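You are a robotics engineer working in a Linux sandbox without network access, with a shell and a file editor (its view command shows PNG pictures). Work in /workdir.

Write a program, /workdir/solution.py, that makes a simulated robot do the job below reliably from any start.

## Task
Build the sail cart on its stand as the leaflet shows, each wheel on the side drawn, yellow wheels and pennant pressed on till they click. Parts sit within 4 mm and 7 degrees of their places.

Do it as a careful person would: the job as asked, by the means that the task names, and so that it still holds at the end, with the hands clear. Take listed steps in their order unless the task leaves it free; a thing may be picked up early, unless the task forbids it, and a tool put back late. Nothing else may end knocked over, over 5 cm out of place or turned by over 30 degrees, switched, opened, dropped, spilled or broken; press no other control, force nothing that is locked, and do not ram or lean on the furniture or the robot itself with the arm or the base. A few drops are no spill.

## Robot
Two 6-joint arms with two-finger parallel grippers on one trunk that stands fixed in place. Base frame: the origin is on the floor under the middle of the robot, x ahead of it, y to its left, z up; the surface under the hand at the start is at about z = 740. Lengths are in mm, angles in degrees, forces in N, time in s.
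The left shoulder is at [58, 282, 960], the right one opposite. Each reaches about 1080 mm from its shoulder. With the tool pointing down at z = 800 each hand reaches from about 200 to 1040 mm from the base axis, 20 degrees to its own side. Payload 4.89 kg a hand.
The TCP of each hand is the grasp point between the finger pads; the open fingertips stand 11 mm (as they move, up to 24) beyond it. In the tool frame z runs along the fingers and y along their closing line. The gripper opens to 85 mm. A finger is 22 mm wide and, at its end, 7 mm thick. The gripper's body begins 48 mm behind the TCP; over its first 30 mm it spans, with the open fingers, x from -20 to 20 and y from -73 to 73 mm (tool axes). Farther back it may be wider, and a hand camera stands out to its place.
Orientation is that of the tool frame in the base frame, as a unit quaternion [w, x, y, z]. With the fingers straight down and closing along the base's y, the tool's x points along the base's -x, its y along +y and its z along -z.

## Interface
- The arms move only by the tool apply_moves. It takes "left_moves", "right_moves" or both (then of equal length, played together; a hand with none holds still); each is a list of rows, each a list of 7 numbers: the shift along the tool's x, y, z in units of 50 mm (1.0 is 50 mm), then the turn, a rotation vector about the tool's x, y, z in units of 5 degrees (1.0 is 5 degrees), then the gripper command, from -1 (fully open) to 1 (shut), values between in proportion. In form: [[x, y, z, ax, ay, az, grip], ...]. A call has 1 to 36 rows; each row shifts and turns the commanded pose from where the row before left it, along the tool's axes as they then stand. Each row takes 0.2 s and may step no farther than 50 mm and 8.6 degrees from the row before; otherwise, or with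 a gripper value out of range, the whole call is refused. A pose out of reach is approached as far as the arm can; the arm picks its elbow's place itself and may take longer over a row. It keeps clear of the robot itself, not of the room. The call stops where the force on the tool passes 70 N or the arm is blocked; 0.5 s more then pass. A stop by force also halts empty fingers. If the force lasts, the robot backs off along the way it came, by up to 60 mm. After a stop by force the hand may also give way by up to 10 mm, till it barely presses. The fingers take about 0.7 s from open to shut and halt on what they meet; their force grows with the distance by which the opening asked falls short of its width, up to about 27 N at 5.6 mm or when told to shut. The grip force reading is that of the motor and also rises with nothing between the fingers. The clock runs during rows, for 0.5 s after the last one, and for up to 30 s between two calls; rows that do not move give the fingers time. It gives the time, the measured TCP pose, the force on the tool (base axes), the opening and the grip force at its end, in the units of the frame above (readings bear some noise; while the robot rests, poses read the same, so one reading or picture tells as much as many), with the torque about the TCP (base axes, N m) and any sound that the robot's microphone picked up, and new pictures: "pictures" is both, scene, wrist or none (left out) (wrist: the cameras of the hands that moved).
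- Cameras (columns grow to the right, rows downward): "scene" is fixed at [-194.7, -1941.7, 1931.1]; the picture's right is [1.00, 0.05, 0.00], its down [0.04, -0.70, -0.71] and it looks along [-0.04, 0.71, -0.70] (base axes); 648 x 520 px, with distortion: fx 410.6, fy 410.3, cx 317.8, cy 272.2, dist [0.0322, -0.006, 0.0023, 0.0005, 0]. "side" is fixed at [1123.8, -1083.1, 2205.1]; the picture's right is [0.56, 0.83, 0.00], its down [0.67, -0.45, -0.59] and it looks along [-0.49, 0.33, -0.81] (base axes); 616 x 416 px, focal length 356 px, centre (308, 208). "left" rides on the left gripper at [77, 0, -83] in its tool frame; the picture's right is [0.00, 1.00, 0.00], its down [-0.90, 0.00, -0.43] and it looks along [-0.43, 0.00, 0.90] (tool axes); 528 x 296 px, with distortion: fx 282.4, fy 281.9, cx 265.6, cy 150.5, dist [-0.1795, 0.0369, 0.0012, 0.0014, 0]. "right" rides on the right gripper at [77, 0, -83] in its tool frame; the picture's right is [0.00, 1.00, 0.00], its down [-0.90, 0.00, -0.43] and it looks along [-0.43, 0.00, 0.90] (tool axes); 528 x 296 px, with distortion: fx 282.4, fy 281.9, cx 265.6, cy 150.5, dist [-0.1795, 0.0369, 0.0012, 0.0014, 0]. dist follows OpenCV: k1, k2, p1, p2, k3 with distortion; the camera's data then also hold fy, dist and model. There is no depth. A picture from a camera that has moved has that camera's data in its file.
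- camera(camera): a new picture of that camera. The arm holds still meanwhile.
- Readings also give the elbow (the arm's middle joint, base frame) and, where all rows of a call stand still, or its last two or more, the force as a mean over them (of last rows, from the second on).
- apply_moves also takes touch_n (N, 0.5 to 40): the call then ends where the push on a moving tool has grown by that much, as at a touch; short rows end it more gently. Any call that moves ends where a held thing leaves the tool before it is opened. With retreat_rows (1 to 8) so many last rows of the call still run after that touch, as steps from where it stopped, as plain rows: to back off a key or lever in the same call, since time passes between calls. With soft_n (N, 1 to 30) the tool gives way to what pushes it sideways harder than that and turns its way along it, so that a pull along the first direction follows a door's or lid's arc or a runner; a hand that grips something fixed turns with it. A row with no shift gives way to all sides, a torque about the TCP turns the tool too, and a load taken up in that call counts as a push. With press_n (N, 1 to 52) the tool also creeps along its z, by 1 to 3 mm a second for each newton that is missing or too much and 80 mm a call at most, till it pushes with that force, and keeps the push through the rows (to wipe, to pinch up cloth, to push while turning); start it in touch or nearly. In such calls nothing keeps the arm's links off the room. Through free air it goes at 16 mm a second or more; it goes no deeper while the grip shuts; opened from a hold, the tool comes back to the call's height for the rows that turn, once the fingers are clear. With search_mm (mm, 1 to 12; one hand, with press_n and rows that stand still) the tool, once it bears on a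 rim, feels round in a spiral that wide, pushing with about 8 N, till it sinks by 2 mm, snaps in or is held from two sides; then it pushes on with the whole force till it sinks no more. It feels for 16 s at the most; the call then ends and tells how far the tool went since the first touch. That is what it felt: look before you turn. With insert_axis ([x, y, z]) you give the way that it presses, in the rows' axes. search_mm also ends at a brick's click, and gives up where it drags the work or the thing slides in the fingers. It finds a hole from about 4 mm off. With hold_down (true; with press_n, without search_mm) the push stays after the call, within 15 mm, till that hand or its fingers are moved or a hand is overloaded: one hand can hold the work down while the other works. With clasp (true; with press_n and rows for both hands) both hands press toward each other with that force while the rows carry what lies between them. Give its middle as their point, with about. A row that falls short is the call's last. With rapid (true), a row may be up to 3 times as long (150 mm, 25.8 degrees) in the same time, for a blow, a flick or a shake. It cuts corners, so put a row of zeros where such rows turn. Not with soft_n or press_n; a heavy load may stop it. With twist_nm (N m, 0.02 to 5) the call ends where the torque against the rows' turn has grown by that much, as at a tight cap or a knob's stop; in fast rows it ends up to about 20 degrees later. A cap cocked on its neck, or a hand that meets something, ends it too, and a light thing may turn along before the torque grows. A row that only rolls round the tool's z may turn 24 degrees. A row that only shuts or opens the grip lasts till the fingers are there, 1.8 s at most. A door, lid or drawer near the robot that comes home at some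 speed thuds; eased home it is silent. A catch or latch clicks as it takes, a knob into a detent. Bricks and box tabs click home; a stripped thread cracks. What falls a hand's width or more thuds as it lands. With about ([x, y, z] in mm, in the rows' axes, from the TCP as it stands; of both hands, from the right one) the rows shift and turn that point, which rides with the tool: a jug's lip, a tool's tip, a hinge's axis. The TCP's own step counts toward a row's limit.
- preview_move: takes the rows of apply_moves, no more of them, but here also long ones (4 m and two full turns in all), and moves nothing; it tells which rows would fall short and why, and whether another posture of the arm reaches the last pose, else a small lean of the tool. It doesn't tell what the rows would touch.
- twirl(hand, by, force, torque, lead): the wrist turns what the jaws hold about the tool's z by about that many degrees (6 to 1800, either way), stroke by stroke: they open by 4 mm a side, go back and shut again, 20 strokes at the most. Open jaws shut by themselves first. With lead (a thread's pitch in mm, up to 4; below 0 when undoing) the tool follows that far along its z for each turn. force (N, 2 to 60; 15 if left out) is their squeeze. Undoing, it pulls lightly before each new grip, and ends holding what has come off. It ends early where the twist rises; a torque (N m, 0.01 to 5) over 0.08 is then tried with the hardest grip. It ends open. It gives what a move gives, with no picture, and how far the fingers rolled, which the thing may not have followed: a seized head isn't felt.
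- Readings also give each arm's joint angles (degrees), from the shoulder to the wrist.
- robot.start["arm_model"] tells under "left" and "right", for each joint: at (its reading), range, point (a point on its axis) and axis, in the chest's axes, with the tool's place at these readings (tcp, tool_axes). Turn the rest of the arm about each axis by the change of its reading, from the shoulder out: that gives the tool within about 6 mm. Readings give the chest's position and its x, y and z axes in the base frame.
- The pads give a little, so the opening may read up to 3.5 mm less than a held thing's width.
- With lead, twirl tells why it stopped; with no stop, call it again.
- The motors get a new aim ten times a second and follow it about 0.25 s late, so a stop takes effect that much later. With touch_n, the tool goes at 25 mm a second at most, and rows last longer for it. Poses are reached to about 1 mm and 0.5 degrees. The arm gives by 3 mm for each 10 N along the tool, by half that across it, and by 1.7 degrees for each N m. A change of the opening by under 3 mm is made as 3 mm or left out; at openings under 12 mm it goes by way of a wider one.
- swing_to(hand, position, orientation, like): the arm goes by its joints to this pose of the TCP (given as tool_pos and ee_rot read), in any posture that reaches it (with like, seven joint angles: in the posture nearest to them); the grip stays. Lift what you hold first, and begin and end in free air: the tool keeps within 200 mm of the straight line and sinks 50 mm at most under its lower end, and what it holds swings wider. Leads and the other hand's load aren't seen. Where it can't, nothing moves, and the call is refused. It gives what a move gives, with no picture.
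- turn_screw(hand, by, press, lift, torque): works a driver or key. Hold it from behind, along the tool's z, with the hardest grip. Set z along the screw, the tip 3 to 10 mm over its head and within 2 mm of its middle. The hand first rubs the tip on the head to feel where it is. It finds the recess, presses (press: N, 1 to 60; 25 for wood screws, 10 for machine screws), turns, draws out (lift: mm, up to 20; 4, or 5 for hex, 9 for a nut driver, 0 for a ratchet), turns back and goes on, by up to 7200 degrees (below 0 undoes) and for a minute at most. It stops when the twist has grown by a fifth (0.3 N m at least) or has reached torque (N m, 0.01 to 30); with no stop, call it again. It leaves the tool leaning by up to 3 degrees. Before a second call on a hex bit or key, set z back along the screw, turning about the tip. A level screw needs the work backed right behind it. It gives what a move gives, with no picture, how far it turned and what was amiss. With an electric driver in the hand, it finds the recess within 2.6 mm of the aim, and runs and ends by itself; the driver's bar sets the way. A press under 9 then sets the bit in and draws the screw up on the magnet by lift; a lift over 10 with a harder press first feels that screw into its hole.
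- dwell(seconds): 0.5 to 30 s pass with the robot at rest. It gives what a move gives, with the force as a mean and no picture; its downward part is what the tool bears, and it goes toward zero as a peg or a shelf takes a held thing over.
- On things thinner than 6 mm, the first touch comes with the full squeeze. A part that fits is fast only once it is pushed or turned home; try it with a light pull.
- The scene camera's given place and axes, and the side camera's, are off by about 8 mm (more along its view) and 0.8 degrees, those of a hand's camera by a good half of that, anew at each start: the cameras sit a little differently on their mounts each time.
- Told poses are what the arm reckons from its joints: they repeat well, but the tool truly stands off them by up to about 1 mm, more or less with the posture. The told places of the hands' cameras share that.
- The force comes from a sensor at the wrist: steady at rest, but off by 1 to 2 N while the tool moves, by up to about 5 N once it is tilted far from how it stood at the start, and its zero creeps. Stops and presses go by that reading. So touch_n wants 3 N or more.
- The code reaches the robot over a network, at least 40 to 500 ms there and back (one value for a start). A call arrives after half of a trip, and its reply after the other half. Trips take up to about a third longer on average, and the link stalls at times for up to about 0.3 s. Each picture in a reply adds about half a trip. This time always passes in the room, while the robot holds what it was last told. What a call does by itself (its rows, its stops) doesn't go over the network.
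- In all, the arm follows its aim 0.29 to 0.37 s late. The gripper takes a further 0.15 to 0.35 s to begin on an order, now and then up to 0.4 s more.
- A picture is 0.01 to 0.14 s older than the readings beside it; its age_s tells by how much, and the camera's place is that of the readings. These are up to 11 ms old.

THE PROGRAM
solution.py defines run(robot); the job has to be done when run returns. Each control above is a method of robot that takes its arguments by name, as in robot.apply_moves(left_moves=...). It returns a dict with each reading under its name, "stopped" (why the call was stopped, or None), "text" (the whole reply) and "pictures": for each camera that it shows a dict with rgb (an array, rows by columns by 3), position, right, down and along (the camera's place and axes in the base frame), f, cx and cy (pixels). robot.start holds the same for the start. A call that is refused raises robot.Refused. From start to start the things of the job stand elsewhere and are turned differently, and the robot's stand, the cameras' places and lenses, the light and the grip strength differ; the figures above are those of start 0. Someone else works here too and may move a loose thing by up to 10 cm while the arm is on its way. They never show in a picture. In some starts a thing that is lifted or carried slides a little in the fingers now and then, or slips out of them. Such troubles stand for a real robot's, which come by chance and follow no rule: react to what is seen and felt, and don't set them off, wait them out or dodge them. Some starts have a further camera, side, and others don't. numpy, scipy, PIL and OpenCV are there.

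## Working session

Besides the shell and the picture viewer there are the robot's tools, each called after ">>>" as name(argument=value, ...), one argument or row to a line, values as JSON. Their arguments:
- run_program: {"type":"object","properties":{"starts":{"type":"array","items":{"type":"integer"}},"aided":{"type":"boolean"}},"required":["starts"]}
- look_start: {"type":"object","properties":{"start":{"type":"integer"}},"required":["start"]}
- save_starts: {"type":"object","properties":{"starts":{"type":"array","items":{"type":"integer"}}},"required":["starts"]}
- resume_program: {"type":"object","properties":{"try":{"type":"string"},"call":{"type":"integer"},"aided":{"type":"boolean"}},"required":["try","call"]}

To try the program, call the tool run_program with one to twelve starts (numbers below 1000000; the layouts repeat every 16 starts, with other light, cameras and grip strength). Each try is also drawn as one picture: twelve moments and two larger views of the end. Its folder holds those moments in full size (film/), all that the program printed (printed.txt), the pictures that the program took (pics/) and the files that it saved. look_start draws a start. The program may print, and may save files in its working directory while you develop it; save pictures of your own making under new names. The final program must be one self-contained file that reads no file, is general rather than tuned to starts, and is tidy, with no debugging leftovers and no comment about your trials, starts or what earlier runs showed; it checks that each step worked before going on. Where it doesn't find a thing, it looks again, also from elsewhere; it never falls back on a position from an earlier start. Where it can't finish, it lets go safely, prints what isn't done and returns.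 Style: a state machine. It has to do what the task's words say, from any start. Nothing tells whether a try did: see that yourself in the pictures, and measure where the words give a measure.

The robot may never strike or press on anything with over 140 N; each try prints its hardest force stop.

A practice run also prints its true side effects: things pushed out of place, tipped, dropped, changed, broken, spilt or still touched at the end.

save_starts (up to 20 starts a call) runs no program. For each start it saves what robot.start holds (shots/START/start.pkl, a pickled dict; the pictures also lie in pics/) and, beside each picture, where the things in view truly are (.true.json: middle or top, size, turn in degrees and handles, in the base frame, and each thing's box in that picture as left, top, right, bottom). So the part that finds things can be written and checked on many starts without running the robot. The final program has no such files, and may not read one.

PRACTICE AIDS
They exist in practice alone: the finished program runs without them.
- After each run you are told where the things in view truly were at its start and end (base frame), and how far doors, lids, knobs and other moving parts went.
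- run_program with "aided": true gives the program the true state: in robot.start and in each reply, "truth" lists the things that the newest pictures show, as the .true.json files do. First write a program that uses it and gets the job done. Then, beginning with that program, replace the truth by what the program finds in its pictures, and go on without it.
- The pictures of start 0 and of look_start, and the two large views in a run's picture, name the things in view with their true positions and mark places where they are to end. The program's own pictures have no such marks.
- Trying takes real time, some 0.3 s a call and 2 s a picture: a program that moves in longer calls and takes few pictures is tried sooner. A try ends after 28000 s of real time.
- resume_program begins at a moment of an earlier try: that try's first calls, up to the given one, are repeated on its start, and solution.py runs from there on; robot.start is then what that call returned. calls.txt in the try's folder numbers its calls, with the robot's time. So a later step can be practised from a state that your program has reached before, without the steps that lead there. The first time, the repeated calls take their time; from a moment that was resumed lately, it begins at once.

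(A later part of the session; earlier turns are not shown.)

```bash
cd /workdir && cat src/3_kin.py src/4_vision.py
```

```text
# ---------------------------------------------------------------- the arms' kinematics

SIDE = {'left': 1, 'right': -1}
OTHER = {'left': 'right', 'right': 'left'}
UPPER_ARM, FOREARM, WRIST_LINK, WRIST_OFFSET, HAND_LENGTH = 425., 392., 100., 134., 242.
JOINT_LOW, JOINT_HIGH = np.array([-100, -60, 16, -30, 18, -171]), np.array([100, 105, 155, 262, 162, 171])


def shoulder(hand):
    return np.array([60., 420. * SIDE[hand], 960.])


def joints_for(hand, T):
    """The six joint angles for tool poses; a pose out of reach gives a straight elbow."""
    s, x, z = SIDE[hand], T[..., :3, 0], T[..., :3, 2]
    w = T[..., :3, 3] - HAND_LENGTH * z - shoulder(hand)
    out = np.sqrt(np.maximum(w[..., 0] ** 2 + w[..., 1] ** 2 - WRIST_OFFSET ** 2, 1))
    heading = np.arctan2(w[..., 1], w[..., 0]) + s * np.arctan2(WRIST_OFFSET, out)
    ahead = np.stack([np.cos(heading), np.sin(heading), 0 * heading], -1)
    across = np.cross(Z, ahead)
    wrist = unit(np.cross(z, across))
    r, h = out - WRIST_LINK * (wrist * ahead).sum(-1), w[..., 2] - WRIST_LINK * wrist[..., 2]
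    elbow = np.arccos(np.clip((r * r + h * h - UPPER_ARM ** 2 - FOREARM ** 2) / (2 * UPPER_ARM * FOREARM), -1, 1))
    lift = np.arctan2(r, h) - np.arctan2(FOREARM * np.sin(elbow), UPPER_ARM + FOREARM * np.cos(elbow))
    pitch = lift + elbow - np.arctan2(-wrist[..., 2], (wrist * ahead).sum(-1))
    swing = np.pi / 2 + np.arcsin(np.clip(s * (z * across).sum(-1), -1, 1))
    roll = np.arctan2(s * (np.cross(wrist, x) * z).sum(-1), -(wrist * x).sum(-1))
    return np.degrees(np.stack([-s * heading, lift, elbow, pitch, swing, roll], -1))


def arm_at(hand, joints):
    """Tool poses for joint angles, and the corners of the arm's chain from the shoulder to the wrist."""
    s = SIDE[hand]
    base, lift, elbow, pitch, swing, roll = np.moveaxis(np.radians(joints), -1, 0)[..., None]
    ahead = np.cos(base) * X - s * np.sin(base) * Y
    across = np.cross(Z, ahead)
    wrist = np.cos(lift + elbow - pitch) * ahead - np.sin(lift + elbow - pitch) * Z
    z = np.sin(swing) * np.cross(across, wrist) - s * np.cos(swing) * across
    x = -np.cos(roll) * wrist + s * np.sin(roll) * np.cross(z, wrist)
    inward = -s * WRIST_OFFSET * across
    chain = np.cumsum(np.stack([shoulder(hand) + inward, UPPER_ARM * (np.sin(lift) * ahead + np.cos(lift) * Z), -inward,
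                                FOREARM * (np.sin(lift + elbow) * ahead + np.cos(lift + elbow) * Z), inward,
                                WRIST_LINK * wrist], -2), -2)
    return pose(chain[..., 5, :] + HAND_LENGTH * z, np.stack([x, np.cross(z, x), z], -1)), chain


def strain(hand, T):
    """A cost that grows as tool poses come near the joints' limits, and is infinite beyond them."""
    joints = joints_for(hand, T)
    slack = np.minimum(joints - JOINT_LOW, JOINT_HIGH - joints)
    return np.where((slack > 0).all(-1), (np.maximum(1 - slack / 22, 0) ** 2).sum(-1), np.inf)


def arm_balls(hand, T):
    """Centres and radii of balls that cover the arm, up to the gripper's body, for tool poses."""
    chain = arm_at(hand, joints_for(hand, T))[1]
    chain = np.concatenate([chain, apply(T, [[0, 0, -110]])], -2)
    links = [(0.3, 1, 8, 60), (0, 1, 3, 62), (0, 1, 11, 48), (-0.1, 1, 4, 47), (-0.2, 1, 4, 47), (-0.2, 1, 5, 46)]
    centres = [chain[..., i, None, :] + np.linspace(a, b, n)[:, None] * (chain[..., i + 1, None, :] - chain[..., i, None, :])
               for i, (a, b, n, _) in enumerate(links)]
    return np.concatenate(centres, -2), np.concatenate([np.full(n, float(r)) for _, _, n, r in links])


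# ---------------------------------------------------------------- pictures, and fitting the models to them

BOARD_RGB = np.array([92., 103., 112.])
HUES = {'red': (358, 12, 0.33), 'orange': (21, 10, 0.28), 'brown': (16, 11, 0.25), 'wood': (41, 14, 0.13),
        'timber': (29, 23, 0.17), 'yellow': (50, 8, 0.55), 'green': (132, 22, 0.25), 'teal': (172, 16, 0.35),
        'blue': (219, 14, 0.42), 'purple': (266, 20, 0.25)}
CANVAS = np.array([660, 372])
FREE, RESTING = (15, 15, 15, 20, 20, 20), (15, 15, 0.8, 1.5, 1.5, 20)


class Unknown:
    """A pose to be estimated: a guess, changed by three shifts and three turns in a frame, each with a spread."""

    def __init__(self, guess, spread, frame=None):
        self.frame = guess if frame is None else frame
        self.rest, self.spread, self.change = inv(self.frame) @ guess, np.array(spread, float), np.zeros(6)

    @property
    def value(self):
        return self.frame @ twist(self.change) @ self.rest


class Camera:
    """What is learnt about a hand's camera: how it sits on the hand, its colour cast, and how far off its arm reckons."""

    def __init__(self):
        self.mount, self.gain, self.offset = Unknown(CAMERA, (6, 6, 6, 1, 1, 1)), None, np.zeros(3)


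class Picture:
    """A hand camera's picture, freed of distortion. hands lists the grippers as they stood, as (shape, pose)."""

    def __init__(self, data, camera, hands):
        self.camera, self.hands, self.masks = camera, hands, {}
        axes = Rotation.from_matrix(np.array([data['right'], data['down'], data['along']]).T).as_matrix()
        self.tool = pose(data['position'] + camera.offset, axes) @ inv(CAMERA)
        self.slip = Unknown(np.eye(4), (0.3, 0.3, 0.3, 0.05, 0.05, 0.05))
        self.f = data['f']
        lens = np.array([[self.f, 0, data['cx']], [0, data.get('fy', self.f), data['cy']], [0, 0, 1]])
        ideal = np.array([[self.f, 0, CANVAS[0] / 2], [0, self.f, CANVAS[1] / 2], [0, 0, 1]])
        u, v = cv2.initUndistortRectifyMap(lens, np.array(data.get('dist', np.zeros(5))), None, ideal, CANVAS, cv2.CV_32FC1)
        height, width = data['rgb'].shape[:2]
        self.framed = (u > 1) & (u < width - 2) & (v > 1) & (v < height - 2)
        rgb = cv2.remap(data['rgb'].astype(np.float32), u, v, cv2.INTER_CUBIC, borderMode=cv2.BORDER_REPLICATE)
        if camera.gain is None:
            camera.gain = 128 / np.median(rgb[self.framed], 0)
        self.glare = rgb.max(2) > 250
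        self.rgb = cv2.GaussianBlur(rgb * camera.gain.astype(np.float32), (0, 0), 0.6)

    @property
    def view(self):
        return self.tool @ self.slip.value @ self.camera.mount.value

    @property
    def eye(self):
        return self.view[:3, 3]

    def project(self, points):
        local = apply(inv(self.view), points)
        return local[..., :2] / np.maximum(local[..., 2:], 1) * self.f + CANVAS / 2

    def ray(self, pixel):
        return unit(self.view[:3, :3] @ np.append((pixel - CANVAS / 2) / self.f, 1))

    def on_level(self, pixel, z):
        ray = self.ray(pixel)
        return self.eye + ray * (z - self.eye[2]) / min(ray[2], -0.05)

    def shows(self, points, bodies=(), margin=0.):
        """Which of the points are in the picture and hidden by neither a hand nor one of the bodies."""
        u, v = np.clip(self.project(points), 0, CANVAS - 1).astype(int).T
        framed = self.framed[v, u] & (u > 0) & (v > 0) & (u < CANVAS[0] - 1) & (v < CANVAS[1] - 1)
        return framed & ~hidden(self.eye, points, self.hands, 0.7) & ~hidden(self.eye, points, bodies, margin)

    def cover(self, bodies, chosen=lambda solid, distance: True):
        """The pixels that the bodies' chosen pieces take up."""
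        mask, back = np.zeros(CANVAS[::-1], np.uint8), inv(self.view)
        for shape, T in bodies:
            for solid in shape.solids:
                local = apply(back @ T, solid.points)
                if local[:, 2].min() > 5 and chosen(solid, norm(local.mean(0))):
                    fill(mask, local[:, :2] / local[:, 2:] * self.f + CANVAS / 2, 1)
        return mask

    @cached_property
    def open(self):
        """The pixels that show the room rather than a hand."""
        return self.framed & (cv2.dilate(self.cover(self.hands), np.ones((3, 3))) == 0)

    def likeness(self, colour, distance=None):
        """From 0 to 1, how well each pixel has the colour. White is what is lighter than all round it, in bead-sized spots."""
        spot = colour == 'white' and int(5.5 * self.f / (distance or self.eye[2] - BOARD_Z)) * 4 + 1
        if (colour, spot) not in self.masks:
            hue, saturation, value = cv2.split(cv2.cvtColor(np.maximum(self.rgb, 1), cv2.COLOR_RGB2HSV))
            if spot:
                ground = cv2.morphologyEx(cv2.GaussianBlur(value, (0, 0), 1.2), cv2.MORPH_OPEN, np.ones((spot, spot)))
                level = np.maximum(1.12 * ground, (ground + cv2.dilate(value, np.ones((spot // 2,) * 2))) / 2)
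                terms = [(value / level - 1) / 0.08 + 0.5, (0.17 - saturation) / 0.06 + 0.5]
            else:
                middle, tolerance, least = HUES[colour]
                terms = [(tolerance - np.abs((hue - middle + 180) % 360 - 180)) / 5 + 0.5, (saturation - least) / 0.1 + 0.5]
                if colour == 'wood':
                    terms = [np.maximum(np.minimum(*terms), 0.55 * self.glare), (0.6 - saturation) / 0.1 + 0.5]
            self.masks[colour, spot] = np.clip(np.minimum(*terms), 0, 1).astype(np.float32)
        return self.masks[colour, spot]

    def edges(self, shape, T, bodies, reach):
        """Points on the shape's edges, the edges' normals in the picture, where they show within reach, and how clearly."""
        points, along, outward, owner = shape.visible(apply(inv(T), self.eye), 2.5 / self.f)
        points = apply(T, points)
        keep = self.shows(points, bodies, 0.2) if len(points) else np.zeros(0, bool)
        points, along, outward, owner = points[keep], along[keep] @ T[:3, :3].T, outward[keep] @ T[:3, :3].T, owner[keep]
        pixels = self.project(points)
        if not len(points):
            return points, pixels, pixels, np.zeros(0)
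        tangent = unit(self.project(points + along * 0.01) - pixels)
        normal = tangent[:, ::-1] * (-1, 1)
        normal *= np.where(((self.project(points + outward * 0.01) - pixels) * normal).sum(1) < 0, -1, 1)[:, None]
        steps = np.arange(-reach - 2, reach + 2.01, 0.5)
        lines = pixels[:, None] + steps[:, None] * normal[:, None]

        def profile(image, which=slice(None)):
            maps = [(lines[which] + k * tangent[which, None]).astype(np.float32) for k in (-1, 0, 1)]
            return sum(cv2.remap(image, m[..., 0], m[..., 1], cv2.INTER_CUBIC) for m in maps) / 3

        colours = profile(self.rgb)
        slope = norm(colours[:, 4:-2] - colours[:, 2:-4])
        score = np.sqrt(slope) * np.exp(-0.5 * (steps[3:-3] / (0.7 * reach)) ** 2)
        for i, solid in enumerate(shape.solids):
            which = (owner == i) & (norm(outward) > 0)
            if solid.colour in HUES and which.any():
                like = np.clip(profile(self.likeness(solid.colour), which), 0, 1)
                score[which] *= (0.15 + like[:, :-6]) * (1.4 - like[:, 6:])
        peaks = (slope[:, 1:-1] >= slope[:, :-2]) & (slope[:, 1:-1] > slope[:, 2:]) & (slope[:, 1:-1] > 5)
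        best = (score[:, 1:-1] * peaks).argmax(1) + 1
        a, b, c = (slope[np.arange(len(best)), best + k] for k in (-1, 0, 1))
        offset = steps[best + 3] + np.clip(0.25 * (a - c) / (a - 2 * b + c - 1e-6), -0.5, 0.5)
        return points, normal, pixels + offset[:, None] * normal, np.minimum(b / 25, 1) * peaks.any(1)


def fill(mask, corners, value):
    hull = cv2.convexHull(np.clip(corners * 16, -1e5, 1e5).astype(np.int32))
    cv2.fillConvexPoly(mask, hull, value, shift=4)


def fit(pictures, things, bodies=(), reaches=(6, 4, 2.5, 1.5, 1.5), mounts=False):
    """Fits things, given as (shape, Unknown), to the pictures' edges; gives the share of each one's edges that agree."""
    unknowns = [u for _, u in things] + [p.slip for p in pictures] + [p.camera.mount for p in pictures if mounts]
    unknowns = list(dict.fromkeys(unknowns))
    columns = {u: slice(6 * i, 6 * i + 6) for i, u in enumerate(unknowns)}
    prior = np.concatenate([u.spread for u in unknowns]) ** -2.
    for picture in pictures:
        picture.slip.change = np.zeros(6)
    for reach in reaches:
        rows, errors, trusts, agree, seen = [], [], [], np.zeros(len(things)), np.full(len(things), 1e-6)
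        placed = [(shape, u.value) for shape, u in things]
        for picture in pictures:
            for i, (shape, u) in enumerate(things):
                points, normal, found, clear = picture.edges(*placed[i], [*bodies, *placed[:i], *placed[i + 1:]], reach)
                pixels = picture.project(points)
                pull = np.stack([((picture.project(points + 0.01 * axis) - pixels) * normal).sum(1) / 0.01 for axis in (X, Y, Z)], 1)
                J = np.zeros((len(points), len(prior)))
                for v, frame, sign in [(u, u.frame, 1), (picture.slip, picture.tool, -1), (picture.camera.mount, picture.tool @ CAMERA, -1)]:
                    if v in columns:
                        lever = np.radians(np.cross(points - apply(frame, v.change[:3]), pull))
                        J[:, columns[v]] = sign * np.c_[pull @ frame[:3, :3], lever @ frame[:3, :3]]
                rows.append(J)
                errors.append(((pixels - found) * normal).sum(1))
                trusts.append(clear)
                agree[i] += np.exp(-0.5 * (errors[-1] / 0.8) ** 2) @ np.sqrt(clear)
                seen[i] += len(clear)
        J, error, trust = np.vstack(rows), np.concatenate(errors), np.concatenate(trusts)
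        change, step = np.concatenate([u.change for u in unknowns]), np.zeros(len(prior))
        for scale in np.linspace(0.5, 0.2, 6) * reach:
            weight = trust / (1 + ((error + J @ step) / scale) ** 2) / max(0.6, 0.3 * reach) ** 2
            step = -np.linalg.solve(J.T @ (J * weight[:, None]) + np.diag(prior), J.T @ (weight * error) + prior * change)
        for u in unknowns:
            u.change = u.change + step[columns[u]]
    return agree / seen


class Window:
    """A small piece of a picture round a place, with the evidence for and against a kind's colours."""

    def __init__(self, picture, kind, place, search, bodies):
        self.picture, self.kind, self.back, distance = picture, kind, inv(picture.view), norm(place - picture.eye)
        pixel = picture.project(place)
        pixels_per_mm = picture.f / distance * (1 + (norm(pixel - CANVAS / 2) / picture.f) ** 2)
        radius = (kind.shape.radius + norm(kind.centre - kind.shape.middle)) * pixels_per_mm * 1.1
        self.scale = min((12 + 5 * np.sqrt(kind.shape.radius)) / radius, 1.5)
        self.half, self.pad = int(radius * self.scale) + 2, int(search * pixels_per_mm * self.scale) + 1
        self.corner = pixel - (self.half + self.pad) / self.scale
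        covered = picture.cover(bodies, lambda solid, far: far < distance or solid.colour in kind.colours)
        known = (picture.open & (covered == 0)).astype(np.float32)
        warp, size = np.c_[np.eye(2), -self.corner] * self.scale, (2 * (self.half + self.pad) + 1,) * 2
        self.known = cv2.warpAffine(known, warp, size)
        self.evidence = np.dstack([cv2.warpAffine((2 * picture.likeness(c, distance) - 1) * known, warp, size) for c in kind.colours])

    def draw(self, T, pad):
        """The kind's colours at this pose, in a window with this much padding; white shows only where it faces up."""
        shape, size, eye = self.kind.shape, 2 * (self.half + pad) + 1, apply(inv(T), self.picture.eye)
        labels, camera = np.zeros((size, size), np.uint8), self.back @ T

        def paint(points, label):
            local = apply(camera, points)
            pixels = local[:, :2] / np.maximum(local[:, 2:], 1) * self.picture.f + CANVAS / 2
            fill(labels, (pixels - self.corner) * self.scale + pad - self.pad, label)

        for solid in sorted(shape.solids, key=lambda solid: -solid.heights(eye).max()):
            points = solid.points
            if solid.colour == 'white':
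                lit = (solid.planes[:, :3] @ T[2, :3] > 0.35) & (solid.heights(eye) > 0)
                points = points[(solid.heights(points)[:, lit] > -0.01).any(1)]
            if len(points):
                paint(points, self.kind.colours.index(solid.colour) + 1 if solid.colour else 0)
        for outline, normal in shape.rims:
            if (eye - outline[0]) @ normal > 0:
                paint(outline, 0)
        return (labels[..., None] == np.arange(1, len(self.kind.colours) + 1)).astype(np.float32)

    def slide(self, T):
        """The best overlap as the drawing slides over the window, and the ray to the part's centre there."""
        _, score, _, at = cv2.minMaxLoc(cv2.matchTemplate(self.evidence, self.draw(T, 0), cv2.TM_CCORR))
        pixel = self.picture.project(apply(T, self.kind.centre)) + (np.array(at) - self.pad) / self.scale
        return score, self.picture.ray(pixel)

    def overlap(self, T):
        """The areas where the drawing and the colours agree, that either takes up, and of the whole drawing."""
        drawn = self.draw(T, self.pad)
        halo = cv2.dilate(drawn, np.ones((9, 9))).reshape(drawn.shape) - drawn
        present = (self.evidence + self.known[..., None]) / 2
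        return np.array([(drawn * present).sum(), (drawn * self.known[..., None] + halo * present).sum(), drawn.sum()])


def agreement(windows, T):
    """From 0 to 1, how well the colours bear out a pose."""
    shared, either, drawn = sum(window.overlap(T) for window in windows)
    return shared / max(either, 0.3 * drawn, 1)


def attitudes(kind, ups):
    """Rotations with each of these directions up, turned every way."""
    yaws = np.arange(0, 360, 6 if kind.shape.radius > 80 and len(ups) < 40 else 15 if len(ups) < 40 else 24)
    return np.vstack([turn(Z, yaws[:1] if kind.is_round and abs(up[2]) > 0.99 else yaws) @ turn_onto(up, Z) for up in ups])


def all_ups(kind):
    k = np.arange(90) + 0.5
    z, around = (np.cos(np.radians(np.arange(0, 181, 4.5))), 0) if kind.is_round else (1 - k / 45, 2.39996 * k)
    return np.c_[np.sqrt(1 - z * z) * np.cos(around), np.sqrt(1 - z * z) * np.sin(around), z]


def candidates(kind, windows, place, rotations, floor, count):
    """The few poses whose colours fit best; with a floor's height, the part is taken to rest on it."""
    heights = (kind.centre - kind.shape.points) @ rotations[:, 2].T
    centres = np.tile(place, (len(rotations), 1))
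    if floor is not None:
        centres[:, 2] = floor + heights.max(0)
    poses = pose(centres - rotations @ kind.centre, rotations)
    first = [windows[0].slide(T) for T in pose(place - rotations @ kind.centre, rotations)]
    scored = []
    for i in np.argsort([-score for score, _ in first])[:12 * count]:
        level = np.diag([0.001, 0.001, 0.001 if floor is None else 3])
        A, b = level.copy(), level @ centres[i]
        for window in windows:
            ray = window.slide(pose(place - rotations[i] @ kind.centre, rotations[i]))[1]
            across = np.eye(3) - np.outer(ray, ray)
            A, b = A + across, b + across @ window.picture.eye
        poses[i, :3, 3] += np.linalg.solve(A, b) - centres[i]
        scored.append((-agreement(windows, poses[i]), i))
    chosen = []
    for _, i in sorted(scored):
        axes = slice(2, 3) if kind.is_round else slice(0, 3)
        if all(angle(rotations[i].T[axes], T[:3, :3].T[axes]).max() > 25 for T in chosen):
            chosen.append(poses[i])
    return chosen[:count]


def refine(kind, pictures, windows, T, spread, bodies, axes=np.eye(3)):
    """A pose fitted to the edges from a rough one, whose spread is given in these axes, and its merit from 0 to 1."""
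    unknown = Unknown(T, spread, pose(apply(T, kind.centre), axes))
    reach = float(np.clip(round(0.2 * kind.shape.radius * pictures[0].f / norm(T[:3, 3] - pictures[0].eye)), 3, 10))
    edges = fit(pictures, [(kind.shape, unknown)], bodies, (reach, reach, 4, 3, 2, 1.5, 1.5))[0]
    return (edges + agreement(windows, unknown.value)) / 2, unknown.value


def relocate(kind, pictures, T, spread, bodies, axes=np.eye(3)):
    """The merit and the pose of a part that should be at T, but may have slid or turned some way."""
    place = apply(T, kind.centre)
    windows = [Window(picture, kind, place, 15, bodies) for picture in pictures]
    best = refine(kind, pictures, windows, T, spread, bodies, axes)
    if best[0] < 0.8:
        turns = np.vstack([[np.eye(3)], *[turn(axis, np.arange(-3.5, 4) * size) for axis, size in zip(axes.T, spread[3:])]])
        for start in candidates(kind, windows, place, turns @ T[:3, :3], None, 3):
            merit, found = refine(kind, pictures, windows, start, spread, bodies, axes)
            best = (merit, found) if merit > best[0] + 0.03 else best
    return best


def recognise(kind, pictures, place, bodies, floors, search=25):
    """The merit and the pose of a part that lies near the place, resting at one of the floors' heights or any other way."""
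    best = 0, None
    for ups, level, spread in [(kind.rests, floor, RESTING) for floor in floors] + [(all_ups(kind), None, FREE)]:
        if level is None and (best[0] > 0.85 or floors and best[0] < 0.3):
            break
        windows = [Window(picture, kind, place, search, bodies) for picture in pictures]
        for T in candidates(kind, windows, place, attitudes(kind, ups), level, 4):
            merit, T = refine(kind, pictures, windows, T, spread, bodies)
            merit += 0.02 * (level is not None) + 0.02 * (T[2, 2] > 0.7)
            if merit > best[0]:
                best = merit, T
        place = place if best[0] < 0.4 else apply(best[1], kind.centre)
    return best


def blobs(picture, colour, ignore):
    """The middle pixel, the area and the length of each patch of a colour, leaving out the pixels to ignore."""
    mask = ((picture.likeness(colour) > 0.5) & picture.open & (ignore == 0)).astype(np.uint8)
    _, _, stats, middles = cv2.connectedComponentsWithStats(cv2.morphologyEx(mask, cv2.MORPH_CLOSE, np.ones((5, 5))))
    return [(middle, area, max(w, h)) for middle, (_, _, w, h, area) in zip(middles[1:], stats[1:]) if area > 12]
```

```bash
cd /workdir && cat src/5_world.py src/6_grasp.py
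```

```text
# ---------------------------------------------------------------- what is where, and the ways between

class Trouble(Exception):
    """A step went otherwise than planned; the state machine looks again and goes on from there."""


class Part:
    """A part, with its goal in the cart's frame and the part that it goes on, if any.

    Its place is in the frame of its carrier: the room, a hand or the cart.
    """

    def __init__(self, kind, goal, base=None):
        self.kind, self.goal, self.base = kind, goal, base
        self.carrier = self.place = self.last_seen = self.grasp = None

    @property
    def pose(self):
        return self.place if self.carrier is None or self.place is None else self.carrier.pose @ self.place

    @property
    def centre(self):
        return apply(self.pose, self.kind.centre)

    @property
    def points(self):
        return apply(self.pose, self.kind.points)

    def put(self, T, carrier=None):
        self.carrier, self.place = carrier, T if carrier is None else inv(carrier.pose) @ T
        self.last_seen = self.centre

    def lose(self):
        self.last_seen = self.last_seen if self.place is None else self.centre
        self.carrier = self.place = None


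class Hand:
    """A hand: its measured pose, the pose and the grip it was last told, and its camera."""

    def __init__(self, name, reading):
        self.name, self.camera, self.order = name, Camera(), -1.
        self.home = pose((380, 480 * SIDE[name], 1080), DOWN)
        self.read(reading)
        self.aim = self.pose

    def read(self, reading):
        w, *xyz = reading[self.name + '_ee_rot']
        self.pose = pose(reading[self.name + '_tool_pos'] + self.camera.offset, Rotation.from_quat([*xyz, w]).as_matrix())
        self.opening, self.force = reading[self.name + '_opening'], np.array(reading[self.name + '_wrist_force'])

    @property
    def shape(self):
        return gripper(round(np.clip(self.opening, 0, 85)))


class Cart:
    """The chassis, which lies loose on its stand, and the stand's own pose."""

    def __init__(self, T):
        self.pose = self.stand = T


def line(A, B, count):
    """Poses from just after A to B, moving and turning evenly."""
    s = np.linspace(0, 1, count + 1)[1:]
    return pose(A[:3, 3] + np.outer(s, B[:3, 3] - A[:3, 3]), A[:3, :3] @ turn(rotvec(A[:3, :3].T @ B[:3, :3]), s))


def leg(hand, A, B, stride):
    """Rows from A to B, straight in position; a wide turn goes the way that the joints would take it."""
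    joints = joints_for(hand.name, np.stack([A, B]))
    length, swing = norm(B[:3, 3] - A[:3, 3]), norm(rotvec(A[:3, :3].T @ B[:3, :3]))
    count = int(max(length / stride, swing / 7, np.abs(joints[1] - joints[0]).max() / 9)) + 1
    poses = line(A, B, count)
    while swing > 30 or abs(joints[1, 5] - joints[0, 5]) > 150:
        poses = line(A, B, count)
        poses[:-1, :3, :3] = arm_at(hand.name, np.linspace(*joints, count + 1)[1:-1])[0][:, :3, :3]
        if norm(untwist(inv(np.vstack([[A], poses[:-1]])) @ poses)[:, 3:]).max() < 8:
            break
        count += 2
    return poses


def upright(T, axis):
    """A pose's rotation, tilted so that its z lies along the axis."""
    return turn_onto(T[:3, 2], axis) @ T[:3, :3]


def alike(kind, T, reference):
    """Of the poses in which a kind looks as it does at T, the one turned least from the reference."""
    options = T @ kind.spins
    T = options[np.einsum('nij,ij->n', options[:, :3, :3], reference[:3, :3]).argmax()]
    return pose(T[:3, 3], upright(reference, T[:3, 2])) if kind.is_round else T


def moved(T, shift):
    return pose(T[..., :3, 3] + shift, T[..., :3, :3])


def backed(T, distance):
    """Tool poses drawn back along the fingers."""
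    return T @ pose(np.multiply.outer(distance, -Z))


UNSEEN = Shape([Solid(box((-640, 640), (-210, 300), (-59, 64)))])
SIGHTS = np.array([turn(Z, around) @ turn(X, 180 - tilt) @ turn(Z, roll) for tilt in (0, 18, 33, 47, 60, 72, 82)
                   for around in np.arange(0, 360, 18 if tilt else 360) for roll in np.arange(0, 360, 24)])


class World:
    """The hands, the cart and the parts; tells what is in the way and plans paths and views."""

    def __init__(self, start):
        self.hands = self.left, self.right = [Hand(name, start) for name in SIDE]
        self.cart, self.surveyed = None, False
        axles, mast = [Part(AXLE, pose((x, -53.5, AXLE_Z), ACROSS)) for x in AXLE_X], Part(MAST, pose((MAST_X, 0, MAST_Z)))
        self.parts = axles + [Part(kind, axle.goal @ pose(z * Z), axle) for kind, z in ((BEAD, 82), (WHEEL, 94.5)) for axle in axles]
        self.parts += [Part(SEAT, pose((SEAT_X, 0, 0))), Part(NOSE, pose((NOSE_X, 0, 0))), mast]
        self.parts += [Part(kind, mast.goal @ pose(z * Z), mast) for kind, z in ((SAIL, 47), (PENNANT, 170))]

    def target(self, part):
        """Where a part belongs, given where the cart and the part that it goes on now are."""
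        if not part.base or part.base.carrier is not self.cart:
            return self.cart.pose @ part.goal
        T = part.base.pose @ inv(part.base.goal) @ part.goal
        if part.kind is not SAIL:
            T[:3, :3] = upright(self.cart.pose @ part.goal, T[:3, 2])
        return T

    def other(self, hand):
        return self.right if hand is self.left else self.left

    def held(self, hand):
        return next((part for part in self.parts if part.carrier is hand), None)

    def loose(self):
        return [part for part in self.parts if part.carrier is None and part.place is not None]

    def things(self, *but):
        """The bodies that stand on the board, save the given parts (or the cart)."""
        found = [(shape, self.cart.stand) for shape in (HOLDERS, PINS, STAND, LABEL)]
        found += [(CHASSIS, self.cart.pose)] * (self.cart not in but)
        return found + [(part.kind.shape, part.pose) for part in self.parts if part.place is not None and part not in but]

    def obstacles(self, *but):
        room = [BOARD, TABLE, LEAFLET, WALL] + [UNSEEN] * (not self.surveyed)
        homes = [(MAST.shape, self.cart.stand @ MAST_HOME), (SAIL.shape, self.cart.stand @ SAIL_HOME)] * (not self.surveyed)
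        return [(shape, self.cart.stand) for shape in room] + homes + self.things(*but)

    def floors(self, place):
        """The heights of what a part near this place may rest on."""
        inside = np.min((420, 170) - np.abs(apply(inv(self.cart.stand), place))[:2])
        return [BOARD_Z] * int(inside > -20) + [TABLE_Z] * int(inside < 20)

    def room(self, hand, poses, shape, bodies, load=None, beside=None):
        """The least gap at each tool pose between the bodies and the gripper, its arm and its load, given as (shape, grip).

        beside is the other arm's (tool pose, gripper), if it counts.
        """
        least = np.where(np.isfinite(strain(hand.name, poses)), 6., -9.)
        balls, radii = arm_balls(hand.name, poses)
        least = np.minimum(least, (gaps(balls, bodies, 80) - radii).min(1) - 6)
        if beside:
            theirs, their_radii = arm_balls(OTHER[hand.name], beside[0])
            least = np.minimum(least, (norm(balls[:, :, None] - theirs) - radii[:, None] - their_radii).min((1, 2)) - 20)
            least = np.minimum(least, (gaps(balls, [beside[::-1]], 90) - radii).min(1) - 15)
            least = np.minimum(least, (gaps(apply(inv(poses), theirs), [(shape, np.eye(4))], 90) - their_radii).min(1) - 15)
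            bodies = [*bodies, beside[::-1]]
        for mover, offset in [(shape, np.eye(4))] + [load] * bool(load):
            left = least > -3
            least[left] = np.minimum(least[left], clearance(mover, poses[left] @ offset, bodies))
        return least

    def room_now(self, hand, poses):
        """The gaps for a hand as it is, with its load, and with the other arm where it stands."""
        part, other = self.held(hand), self.other(hand)
        return self.room(hand, poses, hand.shape, self.obstacles(part), part and (part.kind.shape, part.place), (other.pose, other.shape))

    def route(self, hand, goal):
        """Rows that take the hand to the goal through free air, as low as may be; None if there is no way."""
        start, stride = hand.aim, 30 if self.held(hand) else 45
        ends, known = self.room_now(hand, np.stack([start, goal])), {}
        if ends[1] < 0:
            return None

        def free(poses):
            """Near its ends a path may be as tight as they are."""
            away = np.stack([norm(poses[:, :3, 3] - T[:3, 3]) + norm(rotvec(T[:3, :3].T @ poses[:, :3, :3])) for T in (start, goal)], 1)
            return (self.room_now(hand, poses) > np.minimum((ends + 0.06 * away).min(1) - 0.7, 5)).all()

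        def rows(A, B):
            key = A.tobytes() + B.tobytes()
            if key not in known:
                poses = leg(hand, A, B, stride)
                fine = np.vstack([line(a, b, 4) for a, b in zip([A, *poses], poses)])
                smooth = np.abs(np.diff(joints_for(hand.name, fine), axis=0)).max() < 10
                known[key] = [*poses, B] if smooth and free(poses) and free(fine) else None
            return known[key]

        def raised(T, z):
            return moved(T, Z * max(z - T[2, 3], 0))

        low = min(start[2, 3], goal[2, 3])
        ways = [[]] + [[raised(start, low + rise), raised(goal, low + rise)] for rise in (25, 60, 100, 150, 210, 280)]
        for rise in (0, 60, 150, 260):
            A, B = raised(backed(start, 40), low + rise), raised(backed(goal, 40), low + rise)
            half = leg(hand, A, B, 20)
            half = half[len(half) // 2]
            for shift in ((0, 0, 80), (-120, 0, 30), (-60, 130 * SIDE[hand.name], 60), (-220, 100 * SIDE[hand.name], 120)):
                ways.append([backed(start, 40), A, moved(half, shift), B, backed(goal, 40)])
            ways += [[A, pose(A[:3, 3], B[:3, :3]), B], [A, pose(B[:3, 3], A[:3, :3]), B], [A, hand.home, B]]
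        for way in ways:
            stops, path = [start, *way, goal], []
            for A, B in zip(stops, stops[1:]):
                if not np.allclose(A, B):
                    if rows(A, B) is None:
                        break
                    path += rows(A, B)
            else:
                return path

    def way_to_view(self, hand, points, subjects, wish, distances):
        """Rows to a pose from which the hand's camera sees the points; wish gives camera poses their cost."""
        mount, target = hand.camera.mount.value, (points.min(0) + points.max(0)) / 2
        views = np.vstack([pose(target - SIGHTS[:, :, 2] * distance, SIGHTS @ turn(X, -7)) for distance in distances])
        tools = views @ inv(mount)
        travel = np.abs(joints_for(hand.name, tools) - joints_for(hand.name, hand.aim))
        cost = wish(views) + strain(hand.name, tools) + travel @ (1, 1, 1, 1, 1, 0.5) / 500
        other = self.other(hand)
        bodies = [*self.things(*subjects), (other.shape, other.pose)]
        own = [(hand.shape, np.eye(4))] + [(part.kind.shape, part.place) for part in self.parts if part.carrier is hand]
        order = np.argsort(cost)[:np.isfinite(cost).sum()]
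        blocked, ranked = {}, []
        for batch in np.array_split(order, len(order) // 100 + 1):
            if ranked and len(batch) and cost[batch[0]] > min(ranked)[0] and len(ranked) > 8:
                break
            for i in batch[self.room_now(hand, tools[batch]) > 5] if len(batch) else ():
                key = views[i, :3, 3].round().tobytes()
                if key not in blocked:
                    blocked[key] = hidden(views[i, :3, 3], points, bodies)
                local = apply(inv(views[i]), points)
                unseen = blocked[key] | (np.abs(local[:, :2]) > local[:, 2:] * (0.95, 0.5)).any(1)
                unseen |= hidden(mount[:3, 3], apply(mount, local), own)
                ranked.append((cost[i] + 6 * unseen.mean(), i))
        for _, i in sorted(ranked)[:10]:
            path = self.route(hand, tools[i])
            if path is not None:
                return path


def novelty(target, pictures, axis=None):
    """A wish for views that tell most about the target's place (across the axis) beyond what the pictures tell."""
    def evidence(eyes):
        sight = unit(target - eyes)
        return (np.eye(3) - sight[..., None] * sight[..., None, :]) * (170 / norm(target - eyes))[..., None, None] ** 2

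    known = sum((evidence(picture.eye) for picture in pictures), 0.08 * np.eye(3))
    matters = np.eye(3) if axis is None else np.eye(3) - 0.9 * np.outer(axis, axis)
    return lambda views: 2 * np.log(np.trace(matters @ inv(known + evidence(views[:, :3, 3])), axis1=1, axis2=2))


# ---------------------------------------------------------------- choosing grasps, hand-overs and places to put things

STANDOFF, HOVER, HAND_OVER_COST = 38., 9., 3.
Choice = namedtuple('Choice', 'cost hand grasp tool')
HandOver = namedtuple('HandOver', 'cost giver taker tool place')


def lean(tools):
    return angle(tools[..., :3, 2], -Z)


def inward(part, target):
    """The way that a part goes in to its target."""
    return target[:3, 2] * np.sign(part.kind.travel)


def cheapest(choices):
    return min(choices, key=lambda choice: choice.cost, default=None)


def shortlist(choices, count):
    """The cheapest few choices of each family of grasps, for each hand."""
    families = {}
    for choice in sorted(choices, key=lambda choice: choice.cost):
        families.setdefault((choice.hand, choice.grasp.family), []).append(choice)
    return [choice for family in families.values() for choice in family[:count]]


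def gap_between(giver, taker, relative, least):
    """The gap between two grippers, shut to these widths, as one comes to the relative poses and the other leaves."""
    gap = clearance(gripper(taker), relative, [(gripper(giver), np.eye(4))], 3)
    for back in 0, 14, STANDOFF:
        for mover, stayer, poses in (taker, giver, relative), (giver, taker, inv(relative)):
            ok = gap > least
            gap[ok] = np.minimum(gap[ok], clearance(gripper(spread(mover, 5)), backed(poses[ok], back), [(gripper(stayer), np.eye(4))], 3))
    return gap


def pairings(kind, givers, takers, least):
    """Yields hand-overs, cheapest first, in which two grasps hold the part together with at least this gap."""
    pairs = [(a, b) for a in givers for b in takers if a.hand is not b.hand]
    if not pairs:
        return
    theirs = kind.spins @ np.array([b.grasp.tool for _, b in pairs])[:, None]
    relative = inv(np.array([a.grasp.tool for a, _ in pairs]))[:, None] @ theirs
    apart = angle(relative[..., :3, 2], Z)
    cost = np.array([a.cost + b.cost for a, b in pairs])[:, None] + HAND_OVER_COST + ((apart - 100) / 60) ** 2
    order = np.argsort(np.where(apart > 58, cost, np.inf), axis=None)[:min((apart > 58).sum(), 3000)]
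    widths, waiting = np.array([(a.grasp.width, b.grasp.width) for a, b in pairs]), []
    for start in range(0, len(order), 150):
        i, spin = np.unravel_index(order[start:start + 150], cost.shape)
        waiting.sort(key=lambda found: found.cost)
        while waiting and waiting[0].cost <= cost[i[0], spin[0]]:
            yield waiting.pop(0)
        for both in np.unique(widths[i], axis=0):
            same = (widths[i] == both).all(1)
            for n, k, gap in zip(i[same], spin[same], gap_between(*map(int, both), relative[i[same], spin[same]], least)):
                if gap > least:
                    waiting.append(HandOver(cost[n, k] + 0.3 * (3 - gap), *pairs[n], theirs[n, k], None))
    yield from sorted(waiting, key=lambda found: found.cost)


class Planner(World):
    """Finds how a part gets from where it is to its goal."""

    def choices(self, frames, grasps, hands, cost_of, gap_of):
        """For each hand and grasp, the cheapest tool pose over the part's frames that has room."""
        if not grasps:
            return []
        found, widths = [], np.array([grasp.width for grasp in grasps])
        tools = frames @ np.array([grasp.tool for grasp in grasps])[:, None]
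        lowest = (tools[..., 2, :3] @ gripper(30).points.T).min(-1) + tools[..., 2, 3]
        for hand in hands:
            cost = np.where(lowest > TABLE_Z - 4, cost_of(tools) + strain(hand.name, tools), np.inf)
            cost += np.array([grasp.cost for grasp in grasps])[:, None]
            best = np.full(len(grasps), np.inf)
            for _ in range(min(len(frames), 7)):
                for width in np.unique(widths):
                    i = np.flatnonzero((widths == width) & (cost.min(1) < best - 0.2))
                    k = cost[i].argmin(1)
                    for n, spin, gap in zip(i, k, gap_of(hand, tools[i, k], int(width)) if len(i) else ()):
                        total = cost[n, spin] + 0.5 * max(3 - gap, 0)
                        if gap > 0.6 and total < best[n]:
                            best[n] = total
                            found.append(Choice(total, hand, grasps[n], tools[n, spin]))
                        cost[n, (spin + np.array([-1, 1])) % len(frames)] += 0.4
                        cost[n, spin] = np.inf
        return list({(choice.hand, id(choice.grasp)): choice for choice in found}.values())

    def sweep(self, hand, stages, bodies, beside=None):
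        """The least gap over stages of (tool poses, opening, gap to spare)."""
        least = np.full(len(stages[0][0]), 6.)
        for tools, opening, spare in stages:
            ok = least > 0
            if ok.any():
                least[ok] = np.minimum(least[ok], self.room(hand, tools[ok], gripper(opening), bodies, None, beside) - spare)
        return least

    @staticmethod
    def pick_stages(part, tools, width):
        lift = 35 if part.kind in (MAST, SAIL) else 8
        return [(tools, width, 0), (moved(tools, lift * Z), width, 0)] + [(backed(tools, d), spread(width), d / 12) for d in (0, 14, STANDOFF)]

    def fit_stages(self, part, tools, width):
        way, length = inward(part, self.target(part)), abs(part.kind.travel) + HOVER
        stages = [(moved(tools, -way * d), width, 0) for d in np.linspace(0, length, int(length / 25) + 2)]
        return stages + [(backed(tools, d), spread(width, 4), 0) for d in (0, 14, STANDOFF)]

    def picks(self, part, *ignored):
        bodies = self.obstacles(part, *ignored)
        return self.choices(part.pose @ part.kind.spins[:24], part.kind.grasps, self.hands, lambda tools: (lean(tools) / 50) ** 2,
                            lambda hand, tools, width: self.sweep(hand, self.pick_stages(part, tools, width), bodies))

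    def fits(self, part, grasps, hands):
        """Choices for fitting the part by these grasps; those whose own camera sees the joint come cheaper."""
        target, bodies = self.target(part), self.obstacles(part)
        grasps = [grasp._replace(cost=grasp.cost + grasp.fit_cost) for grasp in grasps if grasp.fit_cost < NEVER]

        def cost_of(tools):
            local = apply(inv(tools @ CAMERA), apply(target, part.kind.mouth) + 4 * inward(part, target))
            framed = (np.abs(local[..., :2]) < local[..., 2:] * (0.9, 0.48)).all(-1)
            return (lean(tools) / 70) ** 2 + 0.8 * ~framed

        return self.choices(target @ part.kind.spins, grasps, hands, cost_of,
                            lambda hand, tools, width: self.sweep(hand, self.fit_stages(part, tools, width), bodies))

    def press(self, hands, point, way, depth, part, beside=None):
        """The best way for shut fingertips to push a part at this point, so deep; None if there is none."""
        frames = pose(point, turn_onto(Z, way) @ turn(Z, np.arange(0, 360, 15)))

        def gap_of(hand, tools, _):
            before = self.sweep(hand, [(moved(tools, -way * d), 0, -3) for d in (2, 14)], self.obstacles(), beside)
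            return np.minimum(before, self.sweep(hand, [(moved(tools, way * depth), 0, 0)], self.obstacles(part), beside))

        return cheapest(self.choices(frames, PRESSES, hands, lambda tools: (lean(tools) / 60) ** 2, gap_of))

    def meeting(self, part, plan):
        """A pose for the part, low over free board or where it is now, at which the hand-over has room; or None."""
        _, giver, taker, tool, _ = plan
        spots = np.array([(x, y, z) for x in (-270, -210, -150, 150, 220) for y in (-70, -10, 50) for z in (45, 70, 100, 140, 190)], float)
        spots = np.vstack([spots, [(x, -110, z) for x in (-70, 0, 70) for z in (70, 100, 140, 190)]])
        turned = SIGHTS[::2] @ giver.grasp.tool[:3, :3].T
        spot_cost = spots[:, 2] / 60 + np.maximum(-spots[:, 1], 0) / 80
        turn_cost = (angle(SIGHTS[::2, :, 2], -Z) / 80) ** 4 + (angle(turned @ tool[:3, 2], -Z) / 80) ** 4
        turned, turn_cost = turned[turn_cost < 3], turn_cost[turn_cost < 3]
        poses = pose(apply(self.cart.stand, spots - 48 * Z)[:, None] - turned @ part.kind.centre, turned).reshape(-1, 4, 4)
        cost = (spot_cost[:, None] + turn_cost).ravel()
        if part.carrier is giver.hand:
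            poses, cost = np.vstack([poses, [part.pose]]), np.append(cost, 0)
        A, B = poses @ giver.grasp.tool, poses @ tool
        cost += strain(giver.hand.name, A) + strain(taker.hand.name, B)
        order, bodies = np.argsort(cost)[:min(np.isfinite(cost).sum(), 1500)], self.obstacles(part)
        for start in range(0, len(order), 100):
            i = order[start:start + 100]
            for hand, tools, width in (giver.hand, A, giver.grasp.width), (taker.hand, B, taker.grasp.width):
                i = i[self.sweep(hand, [(backed(tools[i], d), spread(width), 0) for d in (0, STANDOFF)], bodies) > 5.9]
            for n in i[clearance(part.kind.shape, poses[i], bodies, 20) > 15][:12]:
                tools, beside = backed(B[n], np.array([12, STANDOFF])), (A[n], gripper(giver.grasp.width))
                if self.room(taker.hand, tools, gripper(taker.grasp.width), [], None, beside).min() > -0.5:
                    return poses[n]

    def hand_over_plan(self, part, givers, takers, limit=np.inf):
        """The cheapest hand-over that has a meeting place and costs less than the limit; or None."""
        for _, plan in zip(range(6), pairings(part.kind, givers, takers, -0.5 if part.carrier in self.hands else 1.2)):
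            place = self.meeting(part, plan) if plan.cost < limit else None
            if place is not None:
                return plan._replace(place=place)

    def chain(self, part, starts, direct, finishes):
        """Of the starts, the one to take, and the hand-over that follows it, if any; None if none leads to the goal."""
        starts, finishes, start = shortlist(starts, 4), shortlist(finishes, 3), cheapest(direct)
        plan = self.hand_over_plan(part, starts, finishes, start.cost if start else np.inf)
        if plan or start:
            return (plan.giver, plan) if plan else (start, None)
        relays = [Choice(grasp.cost + abs(np.sin(2 * np.arccos(np.clip(grasp.tool[2, 2], -1, 1)))), self.other(hand), grasp, None)
                  for grasp in part.kind.grasps for hand in {finish.hand for finish in finishes}]
        relays = [(relay, next(pairings(part.kind, [relay], finishes, 1.2), None)) for relay in shortlist(relays, 4)]
        plan = self.hand_over_plan(part, starts, [relay._replace(cost=onward.cost) for relay, onward in relays if onward])
        return plan and (plan.giver, plan)

    def plan_pick(self, part, *ignored):
        """The pick that begins the cheapest way to the part's goal; None if there is none."""
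        starts, finishes = self.picks(part, *ignored), self.fits(part, part.kind.grasps, self.hands)
        costs = {(choice.hand, choice.grasp.tool.tobytes()): choice.cost for choice in finishes}
        direct = [start._replace(cost=start.cost + costs[key]) for start in starts
                  for key in [(start.hand, start.grasp.tool.tobytes())] if key in costs]
        found = starts and finishes and self.chain(part, starts, direct, finishes)
        return found[0] if found else None

    def plan_carry(self, part):
        """For a held part, the choice to fit it by and no hand-over, or its grasp and the next hand-over; or None."""
        hand, grasp = part.carrier, part.grasp._replace(tool=inv(part.place))
        direct = self.fits(part, [grasp], [hand])
        if direct:
            return direct[0], None
        return self.chain(part, [Choice(0, hand, grasp, hand.pose)], [], self.fits(part, part.kind.grasps, self.hands))

    def parking(self, part, zones):
        """The best way to set a held part down on free board outside the zones, upright if it can be; None if there is none."""
        hand, kind, grasp = part.carrier, part.kind, part.grasp._replace(tool=inv(part.place))
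        bodies, spots = self.obstacles(part), apply(self.cart.stand, np.mgrid[-390:391:20, -130:131:20, -48:-47].reshape(3, -1).T)
        space = gaps(spots + 4 * Z, [*self.things(part), *zones], 120) - min(kind.shape.radius, 45)
        cost = norm(spots - part.centre) / 200 + np.maximum(45 - space, 0) / 10 + np.where(space > 8, 0, np.inf)
        ups = [*kind.rests[kind in (MAST, SAIL):]]
        ups = [turn(Z, around) @ up for up in ups for around in (range(0, 360, 15) if kind.is_round and abs(up[2]) < 0.99 else [0])]
        turned = np.vstack([turn(Z, np.arange(0, 360, 15)) @ turn_onto(up, Z) for up in ups])
        rise = ((kind.centre - kind.shape.points) @ turned[:, 2].T).max(0) + 0.8
        for spot in spots[np.argsort(cost)[:min(np.isfinite(cost).sum(), 60):4]]:
            frames = pose(spot + np.outer(rise, Z) - turned @ kind.centre, turned)
            tools = frames @ grasp.tool
            cost = (lean(tools) / 50) ** 2 + strain(hand.name, tools) + 2 * (turned[:, 2, 2] < 0.9) + angle(tools[:, :3, 0], hand.aim[:3, 0]) / 180
            i = np.argsort(cost)[:min(np.isfinite(cost).sum(), 60)]
            i = i[self.sweep(hand, self.pick_stages(part, tools[i], grasp.width), bodies) > 0]
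            i = i[clearance(kind.shape, moved(frames[i], 3 * Z), [*self.things(part), *zones]) > 2]
            if len(i):
                return tools[i[0]]
```

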